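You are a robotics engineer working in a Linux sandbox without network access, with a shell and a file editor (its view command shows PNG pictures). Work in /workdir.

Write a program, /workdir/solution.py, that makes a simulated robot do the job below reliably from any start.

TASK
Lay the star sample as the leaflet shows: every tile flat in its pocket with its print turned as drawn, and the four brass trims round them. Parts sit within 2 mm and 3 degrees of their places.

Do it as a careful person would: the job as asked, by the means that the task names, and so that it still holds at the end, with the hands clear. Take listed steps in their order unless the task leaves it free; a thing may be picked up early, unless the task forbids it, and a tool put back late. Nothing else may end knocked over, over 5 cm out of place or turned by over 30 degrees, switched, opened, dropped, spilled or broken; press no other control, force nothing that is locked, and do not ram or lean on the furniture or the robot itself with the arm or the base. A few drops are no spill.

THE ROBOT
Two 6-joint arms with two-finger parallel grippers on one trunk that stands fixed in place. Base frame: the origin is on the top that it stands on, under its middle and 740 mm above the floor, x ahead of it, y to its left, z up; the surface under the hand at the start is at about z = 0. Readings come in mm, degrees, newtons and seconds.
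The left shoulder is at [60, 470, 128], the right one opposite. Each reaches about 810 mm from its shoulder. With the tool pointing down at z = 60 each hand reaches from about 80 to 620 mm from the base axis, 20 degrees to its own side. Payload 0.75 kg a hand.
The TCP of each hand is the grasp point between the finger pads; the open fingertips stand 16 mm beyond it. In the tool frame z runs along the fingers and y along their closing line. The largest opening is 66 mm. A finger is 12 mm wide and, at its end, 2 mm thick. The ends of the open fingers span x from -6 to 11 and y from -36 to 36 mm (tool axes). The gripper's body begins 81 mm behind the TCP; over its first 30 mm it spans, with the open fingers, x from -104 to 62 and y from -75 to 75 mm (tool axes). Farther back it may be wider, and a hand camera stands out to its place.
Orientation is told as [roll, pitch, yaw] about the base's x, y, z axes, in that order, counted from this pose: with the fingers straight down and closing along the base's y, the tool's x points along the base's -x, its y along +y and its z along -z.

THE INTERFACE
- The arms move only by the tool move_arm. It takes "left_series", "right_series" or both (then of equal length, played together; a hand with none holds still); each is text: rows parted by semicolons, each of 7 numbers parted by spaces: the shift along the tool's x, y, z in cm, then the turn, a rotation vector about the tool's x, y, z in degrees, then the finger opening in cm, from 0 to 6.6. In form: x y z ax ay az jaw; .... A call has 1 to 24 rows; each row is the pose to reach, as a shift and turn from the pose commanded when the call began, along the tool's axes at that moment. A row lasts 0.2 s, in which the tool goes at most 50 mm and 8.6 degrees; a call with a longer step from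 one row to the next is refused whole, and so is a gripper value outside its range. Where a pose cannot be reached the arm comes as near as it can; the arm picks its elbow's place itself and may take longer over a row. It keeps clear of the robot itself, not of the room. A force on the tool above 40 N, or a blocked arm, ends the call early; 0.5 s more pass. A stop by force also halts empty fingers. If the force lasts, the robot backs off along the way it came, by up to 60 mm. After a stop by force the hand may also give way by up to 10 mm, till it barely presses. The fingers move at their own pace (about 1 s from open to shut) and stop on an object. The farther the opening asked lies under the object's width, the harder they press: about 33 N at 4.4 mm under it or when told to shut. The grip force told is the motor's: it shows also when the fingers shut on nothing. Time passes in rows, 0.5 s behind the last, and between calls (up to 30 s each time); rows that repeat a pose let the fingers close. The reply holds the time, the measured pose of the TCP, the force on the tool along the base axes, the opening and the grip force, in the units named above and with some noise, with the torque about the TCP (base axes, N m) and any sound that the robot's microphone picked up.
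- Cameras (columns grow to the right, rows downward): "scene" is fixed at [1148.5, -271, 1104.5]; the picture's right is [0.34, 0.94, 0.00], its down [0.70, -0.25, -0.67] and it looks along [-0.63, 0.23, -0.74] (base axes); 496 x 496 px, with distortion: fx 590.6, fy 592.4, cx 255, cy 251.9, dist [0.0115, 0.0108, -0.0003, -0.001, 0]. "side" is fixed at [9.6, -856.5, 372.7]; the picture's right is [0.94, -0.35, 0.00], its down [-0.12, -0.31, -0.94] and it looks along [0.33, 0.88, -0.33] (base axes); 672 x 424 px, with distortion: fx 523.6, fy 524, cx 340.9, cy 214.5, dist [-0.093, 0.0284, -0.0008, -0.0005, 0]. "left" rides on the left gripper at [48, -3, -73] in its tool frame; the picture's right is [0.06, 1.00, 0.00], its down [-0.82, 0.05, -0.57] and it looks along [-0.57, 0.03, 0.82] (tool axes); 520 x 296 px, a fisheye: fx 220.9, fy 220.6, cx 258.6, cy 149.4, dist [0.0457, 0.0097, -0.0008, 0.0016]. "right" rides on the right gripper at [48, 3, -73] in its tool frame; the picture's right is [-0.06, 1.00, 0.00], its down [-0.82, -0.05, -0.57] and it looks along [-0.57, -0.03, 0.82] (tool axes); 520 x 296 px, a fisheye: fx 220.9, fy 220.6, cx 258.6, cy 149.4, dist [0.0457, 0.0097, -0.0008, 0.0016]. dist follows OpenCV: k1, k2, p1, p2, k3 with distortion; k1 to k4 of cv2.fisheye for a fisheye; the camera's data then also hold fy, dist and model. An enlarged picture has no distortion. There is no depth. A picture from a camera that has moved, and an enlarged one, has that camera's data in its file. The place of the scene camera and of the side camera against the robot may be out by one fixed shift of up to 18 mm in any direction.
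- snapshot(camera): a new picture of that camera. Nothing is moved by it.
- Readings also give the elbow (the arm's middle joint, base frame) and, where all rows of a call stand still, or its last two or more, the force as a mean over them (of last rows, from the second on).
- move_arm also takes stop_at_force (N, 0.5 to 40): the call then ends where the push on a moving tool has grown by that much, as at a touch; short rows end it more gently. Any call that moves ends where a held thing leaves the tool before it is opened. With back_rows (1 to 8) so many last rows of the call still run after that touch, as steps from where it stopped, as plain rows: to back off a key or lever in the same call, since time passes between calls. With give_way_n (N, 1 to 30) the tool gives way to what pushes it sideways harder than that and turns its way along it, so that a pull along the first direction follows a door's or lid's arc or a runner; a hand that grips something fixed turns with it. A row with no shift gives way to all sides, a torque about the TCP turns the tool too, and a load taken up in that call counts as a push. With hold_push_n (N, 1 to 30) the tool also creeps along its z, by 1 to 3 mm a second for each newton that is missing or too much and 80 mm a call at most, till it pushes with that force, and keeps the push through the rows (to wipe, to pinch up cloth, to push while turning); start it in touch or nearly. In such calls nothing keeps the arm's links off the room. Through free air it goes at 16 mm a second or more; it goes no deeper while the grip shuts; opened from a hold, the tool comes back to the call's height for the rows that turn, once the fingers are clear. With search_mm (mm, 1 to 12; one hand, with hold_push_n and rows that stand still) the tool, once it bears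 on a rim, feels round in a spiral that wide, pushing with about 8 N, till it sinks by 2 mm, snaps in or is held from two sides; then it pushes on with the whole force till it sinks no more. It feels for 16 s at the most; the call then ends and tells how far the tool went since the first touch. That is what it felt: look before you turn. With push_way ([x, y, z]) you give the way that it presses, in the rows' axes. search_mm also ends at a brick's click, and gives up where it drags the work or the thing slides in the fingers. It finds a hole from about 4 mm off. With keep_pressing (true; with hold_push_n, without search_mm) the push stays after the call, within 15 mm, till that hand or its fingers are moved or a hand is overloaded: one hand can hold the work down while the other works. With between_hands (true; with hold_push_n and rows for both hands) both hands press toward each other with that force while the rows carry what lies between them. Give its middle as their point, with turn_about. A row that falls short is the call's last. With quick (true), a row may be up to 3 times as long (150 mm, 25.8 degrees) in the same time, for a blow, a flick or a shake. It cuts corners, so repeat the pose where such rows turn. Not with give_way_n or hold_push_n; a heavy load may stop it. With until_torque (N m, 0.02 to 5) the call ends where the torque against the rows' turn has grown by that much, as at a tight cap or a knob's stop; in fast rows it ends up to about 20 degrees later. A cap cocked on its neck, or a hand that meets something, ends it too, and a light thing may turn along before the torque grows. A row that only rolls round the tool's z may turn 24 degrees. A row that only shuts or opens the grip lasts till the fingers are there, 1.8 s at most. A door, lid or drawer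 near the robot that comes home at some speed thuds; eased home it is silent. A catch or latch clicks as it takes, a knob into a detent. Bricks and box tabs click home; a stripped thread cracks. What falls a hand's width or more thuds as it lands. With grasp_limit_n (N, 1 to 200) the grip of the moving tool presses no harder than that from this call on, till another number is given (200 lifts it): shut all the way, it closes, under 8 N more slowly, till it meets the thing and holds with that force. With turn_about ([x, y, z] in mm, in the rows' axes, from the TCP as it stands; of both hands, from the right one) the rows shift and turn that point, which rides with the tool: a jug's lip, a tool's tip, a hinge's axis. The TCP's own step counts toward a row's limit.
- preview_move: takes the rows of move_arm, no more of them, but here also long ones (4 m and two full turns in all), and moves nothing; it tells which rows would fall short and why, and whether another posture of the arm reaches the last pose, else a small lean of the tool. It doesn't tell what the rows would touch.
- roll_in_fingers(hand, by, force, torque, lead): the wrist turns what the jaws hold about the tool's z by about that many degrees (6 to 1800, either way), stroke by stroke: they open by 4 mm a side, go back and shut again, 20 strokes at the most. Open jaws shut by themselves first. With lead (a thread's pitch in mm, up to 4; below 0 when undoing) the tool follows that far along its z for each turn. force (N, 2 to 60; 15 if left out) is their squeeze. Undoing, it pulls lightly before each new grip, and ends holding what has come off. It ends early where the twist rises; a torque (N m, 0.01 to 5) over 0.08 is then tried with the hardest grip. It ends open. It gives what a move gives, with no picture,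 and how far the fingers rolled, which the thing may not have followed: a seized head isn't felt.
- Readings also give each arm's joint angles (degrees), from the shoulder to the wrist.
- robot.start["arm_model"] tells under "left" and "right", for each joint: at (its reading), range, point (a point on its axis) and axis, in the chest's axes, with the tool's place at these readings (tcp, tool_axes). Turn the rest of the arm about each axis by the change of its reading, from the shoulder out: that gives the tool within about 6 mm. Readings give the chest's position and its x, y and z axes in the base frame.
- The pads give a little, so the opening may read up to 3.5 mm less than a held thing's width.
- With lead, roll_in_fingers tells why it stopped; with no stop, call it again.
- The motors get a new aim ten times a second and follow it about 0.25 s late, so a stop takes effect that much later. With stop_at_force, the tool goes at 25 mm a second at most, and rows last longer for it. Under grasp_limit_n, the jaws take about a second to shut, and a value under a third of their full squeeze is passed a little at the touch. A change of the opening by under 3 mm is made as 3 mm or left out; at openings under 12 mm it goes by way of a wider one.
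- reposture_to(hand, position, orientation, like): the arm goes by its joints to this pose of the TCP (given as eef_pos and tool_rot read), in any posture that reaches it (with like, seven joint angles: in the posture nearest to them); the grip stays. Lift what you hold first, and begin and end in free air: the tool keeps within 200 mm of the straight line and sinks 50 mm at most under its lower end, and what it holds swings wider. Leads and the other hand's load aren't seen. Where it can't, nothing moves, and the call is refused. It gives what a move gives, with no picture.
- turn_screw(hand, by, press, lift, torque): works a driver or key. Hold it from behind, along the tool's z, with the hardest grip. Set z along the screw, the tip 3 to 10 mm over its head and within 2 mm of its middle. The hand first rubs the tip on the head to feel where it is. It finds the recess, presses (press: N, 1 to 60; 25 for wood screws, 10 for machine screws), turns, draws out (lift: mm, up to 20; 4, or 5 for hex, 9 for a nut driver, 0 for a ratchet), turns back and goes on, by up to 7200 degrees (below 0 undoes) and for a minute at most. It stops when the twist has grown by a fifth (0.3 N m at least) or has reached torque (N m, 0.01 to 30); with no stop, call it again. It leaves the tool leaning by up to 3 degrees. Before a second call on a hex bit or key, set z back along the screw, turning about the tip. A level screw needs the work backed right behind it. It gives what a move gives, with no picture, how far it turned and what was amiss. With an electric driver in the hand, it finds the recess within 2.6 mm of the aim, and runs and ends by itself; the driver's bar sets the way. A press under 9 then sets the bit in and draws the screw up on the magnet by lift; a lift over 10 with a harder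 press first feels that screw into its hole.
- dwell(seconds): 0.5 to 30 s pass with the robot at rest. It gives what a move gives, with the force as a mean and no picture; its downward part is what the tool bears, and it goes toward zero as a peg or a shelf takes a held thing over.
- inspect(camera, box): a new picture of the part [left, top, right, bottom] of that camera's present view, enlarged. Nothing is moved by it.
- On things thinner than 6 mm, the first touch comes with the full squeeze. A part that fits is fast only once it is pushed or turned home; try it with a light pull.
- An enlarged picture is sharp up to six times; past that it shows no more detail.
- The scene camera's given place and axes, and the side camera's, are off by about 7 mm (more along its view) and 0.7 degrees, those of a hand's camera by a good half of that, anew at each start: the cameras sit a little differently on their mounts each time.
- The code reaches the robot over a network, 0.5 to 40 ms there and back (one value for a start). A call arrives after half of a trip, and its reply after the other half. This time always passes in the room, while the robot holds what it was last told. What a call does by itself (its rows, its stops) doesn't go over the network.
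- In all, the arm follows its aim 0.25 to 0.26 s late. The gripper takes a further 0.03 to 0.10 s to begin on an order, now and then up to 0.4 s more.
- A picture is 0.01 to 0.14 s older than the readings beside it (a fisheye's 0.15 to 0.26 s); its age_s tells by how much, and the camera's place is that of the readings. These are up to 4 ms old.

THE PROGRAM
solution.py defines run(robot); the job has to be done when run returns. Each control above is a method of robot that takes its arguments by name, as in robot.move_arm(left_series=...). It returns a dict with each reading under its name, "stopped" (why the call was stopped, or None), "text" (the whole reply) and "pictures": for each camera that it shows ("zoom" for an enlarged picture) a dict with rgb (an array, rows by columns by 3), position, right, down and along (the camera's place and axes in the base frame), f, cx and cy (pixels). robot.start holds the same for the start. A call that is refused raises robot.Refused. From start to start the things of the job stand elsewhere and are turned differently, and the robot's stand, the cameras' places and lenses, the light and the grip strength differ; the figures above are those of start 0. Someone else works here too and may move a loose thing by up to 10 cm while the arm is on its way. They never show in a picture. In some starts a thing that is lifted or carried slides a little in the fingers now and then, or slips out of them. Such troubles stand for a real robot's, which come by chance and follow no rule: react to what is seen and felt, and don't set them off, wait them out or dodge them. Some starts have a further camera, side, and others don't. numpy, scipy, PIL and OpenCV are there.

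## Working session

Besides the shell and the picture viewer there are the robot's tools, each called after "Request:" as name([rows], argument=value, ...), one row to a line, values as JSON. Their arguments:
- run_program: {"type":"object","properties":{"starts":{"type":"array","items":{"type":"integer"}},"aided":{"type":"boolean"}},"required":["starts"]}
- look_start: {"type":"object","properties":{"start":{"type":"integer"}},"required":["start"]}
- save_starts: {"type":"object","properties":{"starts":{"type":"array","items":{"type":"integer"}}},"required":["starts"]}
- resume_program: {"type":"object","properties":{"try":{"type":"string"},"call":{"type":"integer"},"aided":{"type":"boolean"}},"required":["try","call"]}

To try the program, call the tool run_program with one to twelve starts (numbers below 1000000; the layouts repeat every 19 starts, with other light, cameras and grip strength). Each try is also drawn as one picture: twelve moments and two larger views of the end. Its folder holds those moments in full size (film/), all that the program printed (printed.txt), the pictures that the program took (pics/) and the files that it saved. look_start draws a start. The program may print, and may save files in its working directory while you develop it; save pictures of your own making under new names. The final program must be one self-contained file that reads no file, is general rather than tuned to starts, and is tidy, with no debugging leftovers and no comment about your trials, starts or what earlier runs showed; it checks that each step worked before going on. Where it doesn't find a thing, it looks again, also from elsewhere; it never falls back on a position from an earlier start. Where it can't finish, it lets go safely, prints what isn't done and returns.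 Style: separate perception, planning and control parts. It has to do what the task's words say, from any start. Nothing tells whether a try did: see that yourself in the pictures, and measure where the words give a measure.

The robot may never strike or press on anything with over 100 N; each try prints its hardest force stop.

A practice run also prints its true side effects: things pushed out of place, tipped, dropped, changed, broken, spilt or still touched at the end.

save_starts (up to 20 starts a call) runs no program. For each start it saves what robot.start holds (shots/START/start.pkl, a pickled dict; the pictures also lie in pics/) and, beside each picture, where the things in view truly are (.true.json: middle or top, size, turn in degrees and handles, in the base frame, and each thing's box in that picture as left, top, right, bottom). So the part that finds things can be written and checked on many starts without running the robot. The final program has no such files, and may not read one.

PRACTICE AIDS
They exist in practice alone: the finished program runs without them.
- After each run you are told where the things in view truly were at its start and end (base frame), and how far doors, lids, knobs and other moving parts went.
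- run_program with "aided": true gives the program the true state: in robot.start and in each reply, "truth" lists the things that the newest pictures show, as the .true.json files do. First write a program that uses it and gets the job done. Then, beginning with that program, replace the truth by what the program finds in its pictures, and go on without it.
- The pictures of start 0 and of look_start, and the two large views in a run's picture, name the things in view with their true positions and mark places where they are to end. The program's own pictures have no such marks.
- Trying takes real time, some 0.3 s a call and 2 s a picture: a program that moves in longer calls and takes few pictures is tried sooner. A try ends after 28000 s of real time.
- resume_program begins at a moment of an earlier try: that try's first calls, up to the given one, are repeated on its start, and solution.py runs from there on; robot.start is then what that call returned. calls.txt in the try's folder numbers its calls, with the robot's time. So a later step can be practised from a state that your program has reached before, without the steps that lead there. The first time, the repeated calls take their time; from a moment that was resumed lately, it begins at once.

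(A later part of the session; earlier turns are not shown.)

```bash
cd /workdir; ls; ls dev runs | head -120; wc -l src/*.py; cat dev/b.sh
```

```text
__pycache__
dev
pics
runs
shots
solution.py
src
start0
view
dev:
an1.py
an2.py
an3.py
b.sh
base.py
c1.py
c2.py
e1.py
e2.py
e3.py
e4.py
e5.py
e6.py
ed.py
f1.py
fing.py
g1.pkl
g1.py
g1.txt
g2.py
gridfit0.py
j1.py
j2.pkl
j2.py
kin.py
lib.py
lib0.py
m1.py
m2.py
m3.py
mk019.py
mont.py
ms.py
s1.py
show.py
src_v0
src_v1
st1.py
st10.py
st13.py
t1.py
t2.py
t3.py
t4.py
t5.py
t6.py
t7.py
t8.py
u1.py
wrap.py
x1.py
x2.py
x3.py
x4.py
x5.py

runs:
002_start1
003_start0
004_start0
005_start0
006_start0
007_start0
008_start0
009_start1
009_start13
009_start14
009_start16
009_start17
009_start4
009_start8
009_start9
010_start9
011_start9
012_start9
013_start9
014_start1
015_start9
016_start9
017_start2
018_start2
019_start1
019_start10
019_start13
019_start3
020_start13
  109 src/a_common.py
  176 src/b_shapes.py
  207 src/c_fit.py
  179 src/d_find.py
   92 src/e_kin.py
  177 src/f_plan.py
  154 src/g_arm.py
  174 src/h_bench.py
  174 src/i_job.py
 1442 total
#!/bin/sh
cd /workdir/dev; cat ../src/[a-z]_*.py "$@" wrap.py > ../solution.py; python3 -m py_compile ../solution.py
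```

```bash
cd /workdir; cat src/a_common.py src/b_shapes.py src/c_fit.py
```

```text
"""Lay the star sample: sixteen tiles into the setting grid, then the four brass trims round them.

The arms are soft and their readings are degrees off, so every grasp and every setting-down is steered
by the hand's own camera: edge models of the grid, the parts and the fingers are fitted to each picture.
Lengths are in mm, angles in degrees; a pose is a 4 x 4 matrix, a twist a shift and a rotation vector.
"""
import copy
import itertools

import cv2
import numpy as np
from scipy.optimize import least_squares, linear_sum_assignment
from scipy.spatial.transform import Rotation

# ======================================================================================================
# Geometry
# ======================================================================================================

TOOL_DOWN, UP = np.diag([-1.0, 1.0, -1.0]), np.array([0.0, 0.0, 1.0])


def pose(position=(0, 0, 0), turn=(0, 0, 0)):
    """The pose with this position and this rotation vector."""
    result = np.eye(4)
    result[:3, :3] = cv2.Rodrigues(np.radians(np.asarray(turn, float)))[0]
    result[:3, 3] = position
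    return result


def frame(position, axes):
    """The pose with this position whose axes are the given columns."""
    result = np.eye(4)
    result[:3, :3] = Rotation.from_matrix(axes).as_matrix()
    result[:3, 3] = position
    return result


def tool_pose(position, yaw=0.0, lean=0.0):
    """A tool that points down, turned by yaw and leaning about its closing line."""
    return pose(position, (0, 0, yaw)) @ frame((0, 0, 0), TOOL_DOWN) @ pose(turn=(0, lean, 0))


def inverse(a):
    return np.linalg.inv(a)


def carry(a, points):
    return np.asarray(points, float) @ a[:3, :3].T + a[:3, 3]


def twist_between(a, b):
    """The twist, in the outer axes and about a's origin, that takes a to b."""
    turn = Rotation.from_matrix(b[:3, :3] @ a[:3, :3].T).as_rotvec()
    return np.r_[b[:3, 3] - a[:3, 3], np.degrees(turn)]


def twisted(a, twist):
    result = pose(turn=twist[3:]) @ a
    result[:3, 3] = a[:3, 3] + twist[:3]
    return result


def raised(a, height):
    return pose((0, 0, height)) @ a


def backed(tool, distance):
    """The tool drawn back from what it grips, at right angles to its closing line."""
    return pose(heading(tool)[:, 2] * distance) @ tool


def yaw_of(a):
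    return np.degrees(np.arctan2(a[1, 0], a[0, 0]))


def heading(a):
    """The axes whose y is a's y and whose z points up as far as it can."""
    x = unit(np.cross(a[:3, 1], UP))
    return np.transpose([x, a[:3, 1], np.cross(x, a[:3, 1])])


def aligned(a, direction):
    """The pose a, turned by the least angle that lays one of its axes along the direction."""
    along = direction @ a[:3, :3]
    axis = a[:3, np.abs(along).argmax()] * np.sign(along[np.abs(along).argmax()])
    turn = np.cross(axis, direction)
    return twisted(a, np.r_[0, 0, 0, unit(turn) * np.degrees(np.arcsin(np.linalg.norm(turn)))])


def spread_of(shift, turn, axes=np.eye(3)):
    """The covariance of a pose with these standard deviations along and about the given axes."""
    both = np.kron(np.eye(2), axes)
    return both @ np.diag(np.r_[np.broadcast_to(shift, 3), np.broadcast_to(turn, 3)] ** 2.0) @ both.T


def tilt_of(a):
    """The angle between the vertical and the nearest of a's axes."""
    return np.degrees(np.arccos(min(np.abs(a[2, :3]).max(), 1)))


def wrapped(angle, period=360.0):
    return (angle + period / 2) % period - period / 2


def unit(vectors):
    vectors = np.asarray(vectors, float)
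    return vectors / (np.linalg.norm(vectors, axis=-1, keepdims=True) + 1e-12)


# ======================================================================================================
# What the things look like
# ======================================================================================================

TILE_SIDE, TILE_HEIGHT, TILE_FACE, TILE_CHAMFER = 50.0, 12.0, 24.9, 0.7
TRIM_LENGTH, TRIM_WIDTH, TRIM_HEIGHT = 238.0, 12.0, 18.0
BOARD_TOP = 12.0
PITCH, FLOOR, RIB_TOP, RIM_TOP, RIM_INNER, RIM_OUTER = 53.0, 14.0, 17.9, 20.0, 120.0, 130.0
FINGERTIP, FULL_OPENING = np.array([2.7, 0.0, 16.0]), 66.0


class Shape:
    """Sample points on a thing's edges, the spots that tell its faces' colours, and its corners.

    An edge shows where exactly one of its two faces is turned to the camera; an edge with a single
    face shows whenever that face does. Its paint says what lies on its inner side. A shiny face that is
    seen at a sine under grazing only mirrors what lies round it, and counts as hidden.
    """

    def __init__(self, corners=(), grazing=0.0):
        self.corners, self.grazing = np.array(corners, float).reshape(-1, 3), grazing
        self.point, self.along, self.inward, self.first, self.second = (np.zeros((0, 3)) for _ in range(5))
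        self.paint, self.edge = np.zeros(0, "U8"), np.zeros(0, int)
        self.spots = {}

    def add_edge(self, start, end, inside, paint, first, second=(0, 0, 0), step=3.0, margin=2.0):
        start, end = np.array(start, float), np.array(end, float)
        length, along = np.linalg.norm(end - start), unit(end - start)
        count = max(2, int((length - 2 * margin) / step) + 1)
        points = start + np.linspace(margin, length - margin, count)[:, None] * along
        inward = inside - start - along * np.dot(inside - start, along)
        self.point = np.vstack([self.point, points])
        for name, value in (("along", along), ("inward", unit(inward)), ("first", first), ("second", second)):
            setattr(self, name, np.vstack([getattr(self, name), np.tile(value, (count, 1))]))
        self.paint = np.append(self.paint, [paint] * count)
        self.edge = np.append(self.edge, [len(self.edge)] * count)

    def add_top(self, outline, paint, **spacing):
        """The edges round a level, convex patch of one colour."""
        outline = np.array(outline, float)
        for start, end in zip(outline, np.roll(outline, -1, 0)):
            self.add_edge(start, end, outline.mean(0), paint, (0, 0, 1), **spacing)
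        self.spots[paint] = np.vstack([outline.mean(0) + k * (outline - outline.mean(0)) for k in (0.15, 0.3, 0.45)])

    def add_bar(self, start, end, paint, **spacing):
        """The long edges of a convex bar, given by the outlines of its two ends."""
        start, end = np.array(start, float), np.array(end, float)
        middle = (start.mean(0) + end.mean(0)) / 2
        normals = unit(np.cross(np.roll(start, -1, 0) - start, end - start))
        normals *= np.sign(((start - middle) * normals).sum(1))[:, None]
        for k in range(len(start)):
            self.add_edge(start[k], end[k], middle, paint, normals[k - 1], normals[k], **spacing)


def tile_shape(kind):
    """A tile about the middle of its underside; the light half has its right angle at (+x, +y).

    The print runs down over a small chamfer, so its outline lies a little under the top.
    """
    a, b, h, low = TILE_SIDE / 2, TILE_FACE, TILE_HEIGHT, TILE_HEIGHT - TILE_CHAMFER
    shape = Shape(list(itertools.product((-a, a), (-a, a), (0, h))))
    if kind == "corner":
        shape.add_top([(b, b, low), (-b, b, low), (-b, -b, low), (b, -b, low)], "light")
        shape.spots["light"] = np.array([(x * r, y * r, h) for x in (-1, 1) for y in (-1, 1) for r in (13, 16, 19)])
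    else:
        shape.add_top([(b, b, low), (-b, b, low), (b, -b, low)], "light", margin=4.0)
        shape.add_top([(-b, -b, low), (b, -b, low), (-b, b, low)], "navy", margin=4.0)
        shape.point[np.abs(shape.point[:, :2].sum(1)) < 0.1, 2] = h
    return shape


def trim_shape():
    """A trim about the middle of its underside: it runs along x and has its long side at +y."""
    a, w, h = TRIM_LENGTH / 2, TRIM_WIDTH / 2, TRIM_HEIGHT
    end = np.array([(a, w, 0), (a, w, h), (a - 2 * w, -w, h), (a - 2 * w, -w, 0)])
    shape = Shape(np.vstack([end, end * (-1, 1, 1)]), grazing=0.2)
    shape.add_bar(end, end * (-1, 1, 1), "brass", step=4.0)
    for sign in (1, -1):
        outline, mitre = end * (sign, 1, 1), unit((sign, -1, 0))
        for k, beside in enumerate([(0, 1, 0), (0, 0, 1), (0, -1, 0), (0, 0, -1)]):
            shape.add_edge(outline[k], outline[(k + 1) % 4], np.array([sign * (a - 3 * w), 0, h / 2]), "brass",
                           mitre, beside, step=2.0)
    return shape


def grid_shape():
    """The setting grid about the middle of its underside: green ribs between the pockets and a green rim."""
    shape = Shape()
    rib = [(-1.0, FLOOR), (0.0, RIB_TOP), (1.0, FLOOR)]
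    rim = [(RIM_INNER, FLOOR), (RIM_INNER, 18.0), (RIM_INNER + 2, RIM_TOP), (RIM_OUTER, RIM_TOP), (RIM_OUTER, FLOOR)]
    for order in ([0, 1, 2], [1, 0, 2]):
        for line, cell in itertools.product(range(-2, 3), range(-2, 2)):
            ends = [np.array([(line * PITCH + u, v * PITCH, z) for u, z in rib])[:, order] for v in (cell, cell + 1)]
            shape.add_bar(*ends, "rib", step=5.0, margin=7.0)
        for sign in (1, -1):
            ends = [np.array([(sign * u, v, z) for u, z in rim])[:, order] for v in (-112, 112)]
            shape.add_bar(*ends, "rim", step=5.0)
    return shape


def finger_points(opening, sign, points):
    """Points on one finger, given from the middle of its inner end, in the tool's axes."""
    return FINGERTIP + (np.array(points, float) + (0, opening / 2, 0)) * (1, sign, 1)


def finger_shape(opening):
    """The outline of both fingers' ends as the hand's camera sees them."""
    shape = Shape()
    for sign in (1, -1):
        near, far, far_up, back, back_up, inside = finger_points(
            opening, sign, [(5, 0, 0), (-5, 0, 0), (-19, 3.8, -40), (5, 1.6, 0), (13.1, 19.2, -40), (0, 5, -20)])
        shape.add_edge(near, far, inside, "dark", (0, 0, -1), step=0.7, margin=1.5)
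        shape.add_edge(far, far_up, inside, "dark", (0, 0, -1), step=2.0, margin=3.0)
        shape.add_edge(back, back_up, inside, "dark", (0, 0, -1), step=2.0)
    return shape


def finger_corners(opening):
    """The corners of a convex solid round each finger."""
    solid = [(5, 0, 0), (-5, 0, 0), (5, 2, 0), (-5, 2, 0), (-32, 7, -76), (-32, 30, -76), (18, 7, -62), (18, 30, -62)]
    return [finger_points(opening, sign, solid) for sign in (1, -1)]


SHAPES = {"centre": tile_shape("centre"), "point": tile_shape("point"), "corner": tile_shape("corner"),
          "trim": trim_shape(), "grid": grid_shape()}


class Thing:
    """A thing of some kind, where it is believed to be, and the covariance (spread) of that pose."""

    def __init__(self, kind, place, shape=None):
        self.kind, self.pose, self.shape = kind, place, shape or SHAPES[kind]
        self.spread = spread_of(6.0, 6.0)

    def carried(self, a):
        """A copy of this thing, moved by a."""
        other, both = copy.copy(self), np.kron(np.eye(2), a[:3, :3])
        other.pose, other.spread = a @ self.pose, both @ self.spread @ both.T
        return other

    def surprise(self, place, spread):
        """By how many standard deviations a measured pose is off."""
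        gap = twist_between(self.pose, place)
        return np.sqrt(gap @ np.linalg.solve(self.spread + spread, gap))

    def learn(self, place, spread):
        """Merge in a measured pose; returns whether it agreed with the belief, which else gives way."""
        agrees = self.surprise(place, spread) < 5.5
        if not agrees:
            self.spread = self.spread + spread_of(3.0, 3.0)
        gain = self.spread @ np.linalg.inv(self.spread + spread)
        self.pose, self.spread = twisted(self.pose, gain @ twist_between(self.pose, place)), self.spread - gain @ self.spread
        return agrees

    @property
    def position(self):
        return self.pose[:3, 3]

    @property
    def corners(self):
        return carry(self.pose, self.shape.corners)

    @property
    def middle(self):
        return carry(self.pose, (self.shape.corners.min(0) + self.shape.corners.max(0)) / 2)

    @property
    def top(self):
        return self.corners[:, 2].max()

    def distance(self, points):
        """How far the nearest of the points is from the box round this thing."""
        local, corners = carry(inverse(self.pose), points), self.shape.corners
        return np.linalg.norm(local - np.clip(local, corners.min(0), corners.max(0)), axis=1).min()


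# ======================================================================================================
# Perception: fitting edge models to a picture
# ======================================================================================================

class View:
    """One picture of a hand's camera, with where the tool is believed to have been."""

    def __init__(self, picture, mount, tool, opening, white=(1.0, 1.0, 1.0)):
        self.rgb = cv2.GaussianBlur(picture["rgb"].astype(np.float32), (0, 0), 0.7) / np.float32(white)
        self.focus, self.middle = picture["f"], np.array([picture["cx"], picture["cy"]], float)
        self.size = np.array(self.rgb.shape[1::-1])
        self.mount, self.tool, self.opening = mount, tool, opening
        self.riders = finger_corners(opening)

    @property
    def camera(self):
        return self.tool @ self.mount

    def in_camera(self, points):
        camera = self.camera
        return (points - camera[:3, 3]) @ camera[:3, :3]

    def project(self, points):
        local = self.in_camera(points)
        return local[..., :2] / np.maximum(local[..., 2:], 1.0) * self.focus + self.middle

    def sample(self, pixels, image=None):
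        pixels = pixels.astype(np.float32)
        return cv2.remap(self.rgb if image is None else image, pixels[..., 0], pixels[..., 1], cv2.INTER_LINEAR,
                         borderMode=cv2.BORDER_REPLICATE)

    def cover(self, things, margin=4):
        """Per pixel, the height of the highest thing that shows there; what rides on the tool is above all."""
        cover = np.zeros(self.rgb.shape[:2], np.float32)
        solids = [(corners[:, 2].max(), corners) for corners in (thing.corners for thing in things) if len(corners)]
        solids += [(1e4, carry(self.tool, corners)) for corners in self.riders]
        for height, corners in sorted(solids, key=lambda solid: solid[0]):
            corners = self.before_camera(corners)
            if len(corners) > 2:
                outline = cv2.convexHull(self.project(corners).round().astype(np.int32))
                cv2.fillConvexPoly(cover, outline, float(height))
        return cv2.dilate(cover, np.ones((2 * margin + 1,) * 2, np.uint8))

    def before_camera(self, corners, nearest=8.0):
        """The corners of that part of a convex solid which lies before the camera."""
        depth = self.in_camera(corners)[:, 2] - nearest
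        cuts = [corners[i] + (corners[j] - corners[i]) * depth[i] / (depth[i] - depth[j])
                for i in np.flatnonzero(depth > 0) for j in np.flatnonzero(depth <= 0)]
        return np.vstack([corners[depth > 0], *cuts])

    def shows(self, points, cover, height):
        """Which of the points are in the picture and not behind anything higher than height."""
        pixels = self.project(points)
        inside = (self.in_camera(points)[..., 2] > 15) & ((pixels > 4) & (pixels < self.size - 5)).all(-1)
        column, row = np.moveaxis(np.clip(pixels, 0, self.size - 1).astype(int), -1, 0)
        return inside & (cover[row, column] <= height)

    def colours(self, points, cover, height):
        """The colours of those points that show."""
        points = points[self.shows(points, cover, height)]
        return self.sample(self.project(points)[None])[0] if len(points) else np.zeros((0, 3))


def greenness(colours):
    return colours[..., 1] - colours[..., 0]


def yellowness(colours):
    return np.log((colours[..., 1] + 6) / (colours[..., 2] + 6))


def colour_change(difference):
    """The size of a difference of colours, where a change of brightness alone, as by shading, counts little."""
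    return np.linalg.norm(difference - 0.7 * difference.mean(-1, keepdims=True), axis=-1)


def edge_signals(colours, paint, face_colour):
    """Along each search line: a signal that rises into the paint, and how well each spot matches it."""
    level = colours.mean((1, 2))[:, None] + 12
    if paint in ("rib", "rim"):
        signal = 2 * greenness(colours) / level
        return signal, np.clip((2 * colours[..., 1] - 2 * colours[..., ::2].max(2)) / level / 0.2, 0.05, 1)
    if paint == "dark":
        signal = -(colours.mean(2) + 2 * np.ptp(colours, axis=2)) / level
        return signal, np.ones_like(signal)
    if paint == "brass":
        signal = yellowness(colours)
        return signal, np.clip((signal - 0.45) / 0.3, 0.05, 1)
    signal = -1.6 * colour_change(np.log((colours + 8) / (face_colour + 8)))
    return signal, 1 / (1 + (signal / 0.25) ** 2)


class Edges:
    """Where the edges of one thing were found in a picture, searching reach pixels to either side.

    The points of one edge err alike, so together they weigh only as much as two.
    """

    def __init__(self, view, thing, cover, reach, paints=None):
        shape, turn = thing.shape, thing.pose[:3, :3]
        height = thing.top + 2.5 if len(shape.corners) else 1.0
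        points = carry(thing.pose, shape.point)
        sight = unit(view.camera[:3, 3] - points) @ turn
        use = ((shape.first * sight).sum(1) > shape.grazing) != ((shape.second * sight).sum(1) > shape.grazing)
        use &= view.shows(points, cover, height)
        if paints:
            use &= np.isin(shape.paint, paints)
        points, paint = points[use], shape.paint[use]
        pixels = view.project(points)
        along = unit(view.project(points + shape.along[use] @ turn.T) - pixels)
        across = along[:, ::-1] * (-1, 1)
        across *= np.sign(((view.project(points + shape.inward[use] @ turn.T) - pixels) * across).sum(1))[:, None]
        offset, strength = np.zeros(len(points)), np.zeros(len(points))
        for name in set(paint):
            rows = paint == name
            colour = face_colour(view, thing, name, cover, height) if name in shape.spots else 0.0
            if colour is not None:
                offset[rows], strength[rows] = self.search(view, pixels[rows], across[rows], name, colour, reach)
        found = strength > 0.03
        self.expected = len(points)
        self.index = np.flatnonzero(use)[found]
        self.weight = 2 / np.maximum(np.bincount(shape.edge[use], minlength=1)[shape.edge[self.index]], 4)
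        self.across, self.pixels = across[found], (pixels + offset[:, None] * across)[found]
        self.thing, self.view = thing, view

    @staticmethod
    def search(view, pixels, across, paint, colour, reach):
        step = 0.5 if reach < 8 else 1.0
        span = np.arange(-reach - 3, reach + 3.01, step)
        lines = pixels[:, None] + span[:, None] * across[:, None]
        colours = np.mean([view.sample(lines + k * across[:, None, ::-1] * (-1, 1)) for k in (-3, -1, 1, 3)], 0)
        signal, match = edge_signals(colours, paint, colour)
        one = int(1 / step)
        rise = (np.roll(signal, -one, 1) - np.roll(signal, one, 1)) / 2
        score = np.minimum(rise, 0.1 + rise / 4) * np.roll(match, -2 * one, 1) / (1 + 0.5 * (span / reach) ** 2)
        score[:, np.abs(span) > reach] = -1
        rows, best = np.arange(len(pixels)), score.argmax(1)
        strength = score[rows, best]
        change = colour_change(np.roll(colours, -one, 1) - np.roll(colours, one, 1))
        for _ in range(one):
            best = best + np.argmax([change[rows, best + k] for k in (-1, 0, 1)], 0) - 1
        before, peak, after = (change[rows, best + k] for k in (-1, 0, 1))
        fraction = np.clip((before - after) / np.minimum(before - 2 * peak + after, -1e-9) / 2, -1, 1)
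        return span[best] + step * fraction, strength

    def errors(self):
        """The edges' distances from the model in pixels, and how these change as the points move."""
        view = self.view
        points = carry(self.thing.pose, self.thing.shape.point[self.index])
        local = view.in_camera(points)
        slope = np.c_[self.across, -(self.across * local[:, :2]).sum(1) / local[:, 2]] * view.focus / local[:, 2:]
        return ((view.project(points) - self.pixels) * self.across).sum(1), slope @ view.camera[:3, :3].T, points

    def count(self, tolerance=1.2):
        return int((np.abs(self.errors()[0]) < tolerance).sum())

    def share(self, tolerance=1.2):
        """The share of the expected edge points that were found where the model has them."""
        return self.count(tolerance) / max(self.expected, 8)


def face_colour(view, thing, paint, cover, height):
    colours = view.colours(carry(thing.pose, thing.shape.spots[paint]), cover, height)
    return np.median(colours, 0) if len(colours) else None


def narrowing(reach):
    """Search widths in pixels, from reach down to the finest."""
    return np.geomspace(max(reach, 3.0), 2.0, int(np.log(max(reach, 3.0) / 2) / 0.45) + 2)


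def fit(view, things, reaches, tool=None, free=None, others=(), paints=None):
    """Move the view's tool and the free things till the things' edges match the picture.

    tool is the spread within which the tool may move (None: it is fixed), and free maps a thing to such
    a spread. others only hide things. Returns each thing's Edges, with the spread that is left to it.
    """
    free = free or {}
    priors = [(view.tool, spread_of(1e-3, 1e-3) if tool is None else tool), *((t.pose, free[t]) for t in free)]
    priors = [(expected, np.linalg.inv(spread)) for expected, spread in priors]
    slot = {thing: 6 * (k + 1) for k, thing in enumerate(free)}
    for reach in reaches:
        cover = view.cover([*things, *others])
        found = {thing: Edges(view, thing, cover, reach, paints) for thing in things}
        for scale in np.array([0.6, 0.3, 0.15, 0.15]) * reach:
            size = 6 * len(priors)
            matrix, pull = np.zeros((size, size)), np.zeros(size)
            for k, (now, (expected, spring)) in enumerate(zip([view.tool, *(t.pose for t in free)], priors)):
                matrix[6 * k:6 * k + 6, 6 * k:6 * k + 6] = spring
                pull[6 * k:6 * k + 6] = spring @ twist_between(now, expected)
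            for thing, edges in found.items():
                error, slope, points = edges.errors()
                rows = np.zeros((len(error), size))
                rows[:, :6] = -np.c_[slope, np.radians(np.cross(points - view.tool[:3, 3], slope))]
                if thing in slot:
                    rows[:, slot[thing]:slot[thing] + 6] = np.c_[slope, np.radians(np.cross(points - thing.position, slope))]
                weight = edges.weight / (1 + (error / max(scale, 0.5)) ** 2) ** 2 / max(scale, 1.0) ** 2
                matrix += rows.T @ (rows * weight[:, None])
                pull -= rows.T @ (weight * error)
            step = np.linalg.solve(matrix, pull)
            view.tool = twisted(view.tool, step[:6])
            for thing, k in slot.items():
                thing.pose = twisted(thing.pose, step[k:k + 6])
                found[thing].spread = np.linalg.inv(matrix[k:k + 6, k:k + 6])
    return found
```

```bash
cd /workdir; cat src/d_find.py src/e_kin.py src/f_plan.py
```

```text
# ======================================================================================================
# Perception: finding things in a picture
# ======================================================================================================

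class Plan:
    """A picture redrawn as the plan of one level: rows run along the base's x, columns along its y."""

    def __init__(self, view, level, middle, half, step, others=()):
        self.step = step
        ticks = np.arange(-half, half + step / 2, step)
        self.points = np.stack(np.meshgrid(middle[0] + ticks, middle[1] + ticks, [level], indexing="ij"), -1)[:, :, 0]
        self.rgb = view.sample(view.project(self.points))
        self.seen = view.shows(self.points, view.cover(others), level + 2.5)

    def stencil(self, half, yaw):
        """The coordinates, in axes turned by yaw, of the cells of a square patch."""
        ticks = np.arange(-int(half / self.step), int(half / self.step) + 1) * self.step
        x, y = np.meshgrid(ticks, ticks, indexing="ij")
        c, s = np.cos(np.radians(yaw)), np.sin(np.radians(yaw))
        return c * x + s * y, c * y - s * x

    def summed(self, values, kernel):
        return cv2.filter2D((values * self.seen).astype(np.float32), -1, kernel.astype(np.float32),
                            borderType=cv2.BORDER_CONSTANT)

    def peaks(self, score, least, apart):
        """The cells where score is at least least and the highest within apart, the best first."""
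        size = 2 * int(apart / self.step) + 1
        cells = np.argwhere((score >= least) & (score == cv2.dilate(score, np.ones((size, size), np.uint8))))
        return sorted(map(tuple, cells), key=lambda cell: -score[cell])


def grid_guess(view, middle=(300.0, 0.0)):
    """The rough pose of the grid's green rim in a picture from high above, or None."""
    plan = Plan(view, RIM_TOP, middle, 300.0, 3.0)
    green = (plan.rgb[..., 1] - plan.rgb[..., ::2].max(2)) / (plan.rgb.mean(2) + 12) > 0.1
    yaws, scores = np.arange(-44.0, 45.0, 2.0), []
    for yaw in yaws:
        x, y = plan.stencil(200.0, yaw)
        ring = np.exp(-0.5 * ((np.maximum(abs(x), abs(y)) - (RIM_INNER + RIM_OUTER) / 2) / 9.0) ** 2)
        scores.append(plan.summed(green, ring / ring.sum()))
    turn, row, column = np.unravel_index(np.argmax(scores), np.shape(scores))
    if scores[turn][row, column] < 0.12:
        return None
    return pose((*plan.points[row, column, :2], 0.0), (0, 0, yaws[turn]))


def locate_grid(view, places, parts):
    """The pose of the grid, with these parts at these places in it, or None; the view's tool is fitted to it."""
    guess = grid_guess(view)
    if guess is None:
        return None
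    believed, grid = view.tool, Thing("grid", guess)
    others = [Thing(part.kind, guess @ place) for part, place in zip(parts, places)]
    fit(view, [grid], (20, 14, 10, 6), tool=spread_of(30, 5), others=others, paints=["rim"])
    if fit(view, [grid], (5, 3, 2), tool=spread_of(30, 5), others=others)[grid].share() < 0.5:
        return None
    place = believed @ inverse(view.tool) @ guess
    place = pose((*place[:2, 3], 0), (0, 0, yaw_of(place)))
    view.tool = place @ inverse(guess) @ view.tool
    return place


def fit_fingers(views):
    """How the camera's mount has to be corrected for the fingers to show where they do, or None."""
    view = copy.copy(views[-1])
    view.tool, view.riders, view.rgb = np.eye(4), [], np.mean([each.rgb for each in views], 0)
    fingers = Thing("fingers", np.eye(4), finger_shape(view.opening))
    found = fit(view, [fingers], (30, 20, 10, 5, 3), free={fingers: spread_of(5.0, 0.3)})
    return inverse(fingers.pose) if found[fingers].share() > 0.8 else None


def colour_votes(rgb):
    """For navy, light (white or pale blue) and yellow: per cell, +1 where it has that colour and -1 where not."""
    blue, green = -yellowness(rgb), np.log((rgb[..., 1] + 6) / (rgb[..., 0] + 6))
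    navy = np.clip((blue - 0.14) / 0.04, -1, 1)
    light = np.minimum(-navy, np.clip(np.minimum(blue + 0.1, 0.16 - green) / 0.03, -1, 1))
    return navy, light, np.clip((-0.45 - blue) / 0.1, -1, 1)


def tile_guesses(plan):
    """Rough tiles, wherever the plan shows a tile's print."""
    navy, light, yellow = colour_votes(plan.rgb)
    labels, scores = [], []
    for yaw in np.arange(0.0, 360.0, 7.5):
        x, y = plan.stencil(36.0, yaw)
        face = np.maximum(abs(x), abs(y)) < 23.5
        bright, dark = face & (x + y > 2), face & (x + y < -2)
        dark_score = plan.summed(navy, dark / dark.sum())
        for kind, votes in (("point", light), ("centre", yellow)):
            bright_score = plan.summed(votes, bright / bright.sum())
            labels.append((kind, yaw))
            scores.append(np.minimum(bright_score, dark_score) / 2 + (bright_score + dark_score) / 4)
        if yaw < 90:
            reach = np.maximum(abs(x), abs(y)) + 2.6 * np.minimum(abs(x), abs(y))
            star, ground = reach < 16, face & (reach > 25)
            star_score, ground_score = plan.summed(navy, star / star.sum()), plan.summed(light, ground / ground.sum())
            labels.append(("corner", yaw))
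            scores.append(np.minimum(star_score + 0.2, ground_score) / 2 + (star_score + ground_score) / 4)
    best, guesses = np.argmax(scores, 0), []
    for cell in plan.peaks(np.max(scores, 0), 0.55, 24.0):
        kind, yaw = labels[best[cell]]
        tile = Thing(kind, pose(plan.points[cell] - (0, 0, TILE_HEIGHT), (0, 0, yaw)))
        if all(np.linalg.norm(tile.position - other.position) > 35 for other in guesses):
            guesses.append(tile)
    return guesses


def refine_loose(view, thing, others, reaches, shift, turn):
    """Fit a thing that lies about where it is believed to; returns its Edges. A trim's roll does not show."""
    spread = spread_of(shift, (0.3 if thing.kind == "trim" else turn, turn, turn), thing.pose[:3, :3])
    return fit(view, [thing], reaches, free={thing: spread}, others=others)[thing]


def pixels_per_mm(view, point):
    return view.focus / max(view.in_camera(np.asarray(point, float))[2], 40.0)


def find_tiles(view, middle, half, known=()):
    """The tiles that a picture shows round middle, apart from the known things."""
    plan = Plan(view, BOARD_TOP + TILE_HEIGHT, middle, half, 2.0)
    plan.seen &= view.shows(plan.points, view.cover(known, margin=0), 1.0)
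    tiles = []
    for tile in tile_guesses(plan):
        scale = pixels_per_mm(view, tile.position)
        edges = refine_loose(view, tile, known, [max(2.5, scale * reach) for reach in (5, 4, 2.5, 1.5, 1)], 12.0, 6.0)
        if edges.share() > 0.6 and edges.expected > 0.6 * len(tile.shape.point):
            tiles.append(tile)
    return tiles


def bar_guesses(view, middle, half, known=()):
    """The rough poses of the long yellow bars that a picture shows round middle, apart from the known things."""
    plan = Plan(view, BOARD_TOP + TRIM_HEIGHT / 2, middle, half, 3.0)
    votes, guesses = colour_votes(plan.rgb)[2], []
    votes[~view.shows(plan.points, view.cover(known, margin=2), 1.0)] = 0
    yaws = np.arange(-90.0, 90.0, 1.5)
    bars = [(abs(x) < TRIM_LENGTH / 2) * np.exp(-0.5 * (y / 3.0) ** 2)
            for x, y in (plan.stencil(TRIM_LENGTH / 2, yaw) for yaw in yaws)]
    while len(guesses) < 4:
        scores = np.array([plan.summed(votes, bar / bar.sum()) for bar in bars])
        turn, row, column = np.unravel_index(scores.argmax(), scores.shape)
        if scores[turn, row, column] < 0.35:
            break
        guesses.append(pose(plan.points[row, column], (0, 0, yaws[turn])))
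        local = np.abs(carry(inverse(guesses[-1]), plan.points))
        votes[(local[..., 0] < TRIM_LENGTH / 2 + 20) & (local[..., 1] < 17) & (votes > 0)] = -0.2
    return guesses


def outline_score(view, trim, others):
    """How much brass a trim's outline takes in, less all else that it takes in; in pixels."""
    inside = (view.cover([trim], margin=0) > 0) & (view.cover(others, margin=0) < trim.top)
    return colour_votes(view.rgb[inside])[2].sum()


def ends_seen(edges):
    """At how many of a trim's two ends the edges were found in place."""
    shape = edges.thing.shape
    index = edges.index[np.abs(edges.errors()[0]) < 1.2]
    ends = shape.point[index[np.abs(shape.along[index, 0]) < 0.9], 0]
    return int((ends > 0).sum() > 2) + int((ends < 0).sum() > 2)


def identify_trim(view, guess, others=()):
    """The trim, standing either way round or lying on its side, that best explains a yellow bar; or None."""
    camera, fits = view.camera[:3, 3], []
    reaches = [max(2.5, pixels_per_mm(view, guess[:3, 3]) * reach) for reach in (10, 7, 4, 2.5, 1.5, 1)]
    for (flip, roll), level in itertools.product(((0, 0), (180, 0), (0, 90), (0, -90)), (8.0, 21.0, 35.0)):
        middle = camera + (guess[:3, 3] - camera) * (level - camera[2]) / (guess[2, 3] - camera[2])
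        place = pose(middle, (0, 0, yaw_of(guess) + flip)) @ pose(turn=(roll, 0, 0)) @ pose((0, 0, -TRIM_HEIGHT / 2))
        edges = refine_loose(view, Thing("trim", place), others, reaches, 12.0, 3.0)
        fits.append((outline_score(view, edges.thing, others), edges))
    identify_trim.fits = fits
    edges = max(fits, key=lambda each: each[0])[1]
    edges.thing.spread = edges.spread
    return edges.thing if edges.share(1.6) > 0.55 and ends_seen(edges) == 2 else None


# ======================================================================================================
# Planning: the arms' kinematics
# ======================================================================================================

class Chain:
    """Where an arm's six joints put its tool, and back."""

    JOINTS = [0, 1, 3, 4, 5, 6]

    def __init__(self, start, side):
        model, chest = start["arm_model"][side], np.array(start["chest position"], float)
        self.rest, self.range, axes, points = (np.array(model[key], float)[self.JOINTS]
                                               for key in ("at", "range", "axis", "point"))
        self.axes, self.points = unit(axes), points + chest
        self.tool = frame(model["tcp"] + chest, np.array(model["tool_axes"]).T)

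    def forward(self, joints):
        """The tool's pose, and its twist for a degree of each joint."""
        link, axes, points = np.eye(4), [], []
        for axis, point, angle in zip(self.axes, self.points, joints - self.rest):
            axes.append(link[:3, :3] @ axis)
            points.append(carry(link, point))
            turn = pose(turn=axis * angle)
            turn[:3, 3] = point - turn[:3, :3] @ point
            link = link @ turn
        tool = link @ self.tool
        return tool, np.vstack([np.radians(np.cross(axes, tool[:3, 3] - np.array(points))).T, np.transpose(axes)])

    def place(self, joints):
        return self.forward(joints)[0]

    def solve(self, target, joints):
        """The joint angles near these that reach target, or None."""
        joints = np.array(joints, float)
        for _ in range(40):
            tool, slope = self.forward(joints)
            miss = twist_between(tool, target)
            if np.abs(miss).max() < 1e-3:
                return joints
            step = np.linalg.solve(slope.T @ slope + 1e-4 * np.eye(6), slope.T @ miss)
            joints += step * min(1.0, 20 / np.abs(step).max())
        return None

    def reach(self, target, offsets):
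        """The joint readings, with the elbow up and within their ranges, that reach target, or None."""
        joints = np.array([0.0, 20.0, 80.0, 0.0, 80.0, 0.0])
        now, aim = self.place(joints)[:2, 3] - self.points[0, :2], target[:2, 3] - self.points[0, :2]
        joints[0] = wrapped(np.degrees(np.arctan2(*aim[::-1]) - np.arctan2(*now[::-1]))) * np.sign(self.axes[0, 2])
        tool, slope = self.forward(joints)
        joints[5] = wrapped(yaw_of(target) - yaw_of(tool)) * np.sign(slope[5, 5])
        joints = self.solve(target, joints)
        if joints is None:
            return None
        joints = wrapped(joints - offsets)
        return joints if ((joints > self.range[:, 0]) & (joints < self.range[:, 1])).all() else None

    def line(self, start, end, pace):
        """The joint angles along a straight way that begins and ends gently, at most pace mm apart."""
        a, b = self.place(start), self.place(end)
        turn = max(np.abs(end - start)[[0, 5]].sum(), np.linalg.norm(twist_between(a, b)[3:]))
        count = int(max(np.linalg.norm(b[:3, 3] - a[:3, 3]) / pace, turn / 7.0)) + 1
        speeds = np.r_[0.5, np.ones(count - 1), 0.4, 0.1] if count > 1 else np.ones(1)
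        path = []
        for share in np.cumsum(speeds) / speeds.sum():
            between = start + share * (end - start)
            tool = self.place(between)
            tool[:3, 3] = a[:3, 3] + share * (b[:3, 3] - a[:3, 3])
            joints = self.solve(tool, between)
            path.append(between if joints is None else joints)
        return path


def joint_offsets(sightings, grid):
    """The grid's pose and each arm's joint offsets that best explain the sightings.

    A sighting is an arm, its joint readings and its tool's pose against the grid as its camera saw it.
    """
    arms = list(dict.fromkeys(arm for arm, _, _ in sightings))

    def unpack(values):
        return pose((*values[:2], 0), (0, 0, values[2])), dict(zip(arms, values[3:].reshape(-1, 6)))

    def errors(values):
        place, offsets = unpack(values)
        misses = [twist_between(arm.chain.place(joints + offsets[arm]), place @ tool) / (1, 1, 1, 0.25, 0.25, 0.25)
                  for arm, joints, tool in sightings]
        return np.concatenate([*misses, values[3:] / 2.0])

    start = np.r_[grid[:2, 3], yaw_of(grid), np.zeros(6 * len(arms))]
    return unpack(least_squares(errors, start, loss="soft_l1", f_scale=2.0).x)


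# ======================================================================================================
# Planning: what goes where, with which hand and which grasp
# ======================================================================================================

TILE_TOP = FLOOR + TILE_HEIGHT
TRIM_RADIUS = 113.5
TRAVEL_HEIGHT = 60.0
HAND_BODY = np.array(list(itertools.product((-104, 62), (-75, 75), (-81, -111))), float)
CAMERA_PLACE = np.array([48.0, 0.0, -73.0])


class Slot:
    """The place of one part in the grid's axes, the leaflet's step that fills it, and what lies there."""

    def __init__(self, step, kind, place):
        self.step, self.kind, self.pose, self.part = step, kind, place, None

    def __str__(self):
        return f"the {self.kind} {'' if self.kind == 'trim' else 'tile '}of step {self.step} at " \
               f"({self.pose[0, 3]:.0f}, {self.pose[1, 3]:.0f}) mm from the grid's middle"

    def places(self):
        """The poses in which a part is right here: a corner tile's star looks the same four ways round."""
        return [self.pose @ pose(turn=(0, 0, yaw)) for yaw in ((0, 90, 180, 270) if self.kind == "corner" else (0,))]


def leaflet():
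    """The leaflet's steps 2 to 6; the star is one quarter, repeated four times round the middle."""
    near, far = PITCH / 2, 3 * PITCH / 2
    quarter = [("centre", near, near, 180), ("point", far, near, -90), ("point", near, far, 90),
               ("corner", far, far, 0), ("trim", 0, TRIM_RADIUS, 0)]
    slots = []
    for turn, (kind, x, y, yaw) in itertools.product((0, 90, 180, 270), quarter):
        place = pose(turn=(0, 0, turn)) @ pose((x, y, FLOOR), (0, 0, yaw))
        point_step = 3 if abs(place[0, 3]) > abs(place[1, 3]) else 4
        slots.append(Slot({"centre": 2, "point": point_step, "corner": 5, "trim": 6}[kind], kind, place))
    return sorted(slots, key=lambda slot: slot.step)


def fingertip_height(tool, opening=0.0):
    """The height of the lowest corner of the fingers' ends."""
    return carry(tool, [FINGERTIP + (x, y * opening / 2, 0) for x in (-5, 5) for y in (-1, 1)])[:, 2].min()


def at_height(tool, height):
    return raised(tool, height - fingertip_height(tool))


def at_least(tool, height):
    return at_height(tool, max(height, fingertip_height(tool)))


def face_towards(part, direction=UP):
    """The middle of the face round a part's x axis that looks most that way, in the part's axes; z points out."""
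    corners = part.shape.corners
    turn = max((pose(turn=(roll, 0, 0)) for roll in (0, 90, 180, 270)), key=lambda a: direction @ (part.pose @ a)[:3, 2])
    return pose((corners.min(0) + corners.max(0) + turn[:3, 2] * np.ptp(corners, axis=0)) / 2) @ turn


def on_its_side(part):
    return abs(part.pose[2, 1]) > abs(part.pose[2, 2])


class Grasp:
    """A way to take a part from one face.

    yaw and lean turn the hand against that face and shift moves it along; the fingertips reach depth below
    the face and stand off by gap while open.
    """

    def __init__(self, part, yaw, lean, shift=0.0, direction=UP):
        self.part, self.yaw, self.lean, self.shift, self.face = part, yaw, lean, shift, face_towards(part, direction)
        self.breadth, thickness = (np.ptp(part.shape.corners, axis=0) @ np.abs(self.face[:3, :3]))[1:]
        self.depth = self.full_depth = 1.5 + thickness / 3
        self.gap = 7.0

    @property
    def opening(self):
        return self.breadth + 2 * self.gap

    def tool_at(self, place):
        """The tool's pose when the part has this pose."""
        tool = tool_pose((self.shift, 0, 0), self.yaw, self.lean) @ pose(-FINGERTIP)
        return place @ self.face @ at_height(tool, -self.depth)

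    @property
    def tool(self):
        return self.tool_at(self.part.pose)

    @property
    def end_view(self):
        """The pose, turned as for the grasp, that has that end of a trim close before the camera which is on its side."""
        face, tool = self.part.pose @ self.face, self.tool
        end = carry(face, (np.sign(face[:3, 0] @ tool[:3, 0]) * (TRIM_LENGTH - TRIM_WIDTH) / 2, 0, 0))
        return pose(end - carry(tool, (20, 0, 50))) @ tool

    def room(self, obstacles):
        """The least distance from the obstacles at which the fingers come down and close."""
        spots = [(x * (5 + 0.3 * up), y * (2 + 0.45 * up), -up) for x in (-1, 0, 1) for y in (0, 1) for up in (0, 7, 16)]
        openings = (self.opening, self.breadth + 1)
        points = carry(self.tool, np.vstack([finger_points(o, sign, spots) for o in openings for sign in (1, -1)]))
        return min([thing.distance(points) for thing in obstacles if thing is not self.part], default=np.inf)

    def make_room(self, obstacles):
        """Open the fingers less, or grip less deep, where neighbours are close; returns what that costs."""
        near = [thing for thing in obstacles if thing.distance([self.tool[:3, 3]]) < 60]
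        choices = []
        for self.depth, self.gap in itertools.product((self.full_depth, 4.0), (7.0, 5.0, 3.5, 2.5)):
            room = min(self.room(near), self.gap / 2)
            cost = 20 / room ** 2 + 2 * (self.full_depth - self.depth) if room > 0.5 else np.inf
            choices.append((cost, self.depth, self.gap))
        cost, self.depth, self.gap = min(choices)
        return cost


def strain(arm, tool):
    """What it costs to work at a pose: a stretched elbow, a wound-up wrist, a flat view, a hand near the leaflet."""
    joints = arm.chain.reach(at_least(tool, TRAVEL_HEIGHT + 5), arm.offsets)
    if joints is None or joints[2] < 30 or abs(joints[5]) > 167:
        return np.inf
    sight, body = unit(tool[:3, :3] @ (FINGERTIP - CAMERA_PLACE)), carry(tool, HAND_BODY)
    excess = [(65 - joints[2]) / 8, (abs(joints[5]) - 120) / 40, (np.degrees(np.arccos(-sight[2])) - 28) / 8,
              ((body[:, 0] - body[:, 2] / 2).max() - 470) / 15]
    return (np.maximum(excess, 0) ** 2).sum()


def viewpoints(arm, place):
    """Two easy poses from which the camera looks at a place from sides other than the present one."""
    def others(now):
        tools = [at_height(tool_pose(place[:3, 3], yaw_of(place) + yaw, lean) @ pose(-FINGERTIP), TRAVEL_HEIGHT)
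                 for yaw in (0, 90, 180, 270) for lean in (0, 15, -15, 30, -30)]
        tools = [tool for tool in tools if all(tool[:2, 1] @ each[:2, 1] < 0.5 for each in now)]
        return min(tools, key=lambda tool: strain(arm, tool) + tilt_of(tool) / 15)
    first = others([arm.tool])
    return first, others([arm.tool, first])


def overhead(arms, place, towards=None):
    """The easiest (arm, pose) to look straight down on a trim so that it runs across the picture."""
    choices = []
    for arm, yaw, lean in itertools.product(arms, (90, -90), (10, 18, 2)):
        tool = tool_pose((*place[:2, 3], 240), yaw_of(place) + yaw, lean) @ pose(-CAMERA_PLACE)
        away = towards is not None and tool[:2, 0] @ (towards - place[:3, 3])[:2] > 0
        choices.append((strain(arm, tool) + stretch(arm, place) + abs(lean - 10) / 8 + 4 * away, arm, tool))
    return min(choices, key=lambda choice: choice[0])[1:]


def stretch(arm, *places):
    """A quick measure of how hard it is for an arm to reach these places."""
    return sum((np.linalg.norm(place[:2, 3] - arm.chain.points[0, :2]) / 560) ** 12 for place in places)


def pairings(arms, parts, slots, grid):
    """The parts and slots of one kind as (stretch, part, slot), matched so that all stay within easy reach."""
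    costs = np.array([[min(stretch(arm, part.pose, grid @ slot.pose) for arm in arms) for slot in slots]
                      for part in parts]).reshape(len(parts), len(slots))
    late = np.array([slot.step > slots[0].step for slot in slots])
    return [(costs[i, j], parts[i], slots[j]) for i, j in zip(*linear_sum_assignment(costs + 1e3 * late))]


def best_grasp(arms, part, places, obstacles):
    """The easiest (arm, grasp, index of a place) to bring a part to one of these poses, or None."""
    choices = []
    yaws = (0, 180) if part.kind == "trim" else (0, 90, 180, 270)
    for yaw in yaws:
        for lean in (0, 10, -10, 18, -18, 26, -26, 33, -33):
            grasp = Grasp(part, yaw, lean)
            cost = grasp.make_room(obstacles) + (lean / 12) ** 2
            for arm in arms:
                if stretch(arm, part.pose) < 25 and cost < min([choice[0] for choice in choices], default=np.inf):
                    taking = cost + strain(arm, grasp.tool) + (strain(arm, grasp.end_view) / 2 if part.kind == "trim" else 0)
                    choices += [(taking + strain(arm, grasp.tool_at(place)), arm, grasp, k)
                                for k, place in enumerate(places) if taking < np.inf]
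    cost, *choice = min(choices, key=lambda choice: choice[0], default=[np.inf])
    return choice if cost < np.inf else None
```

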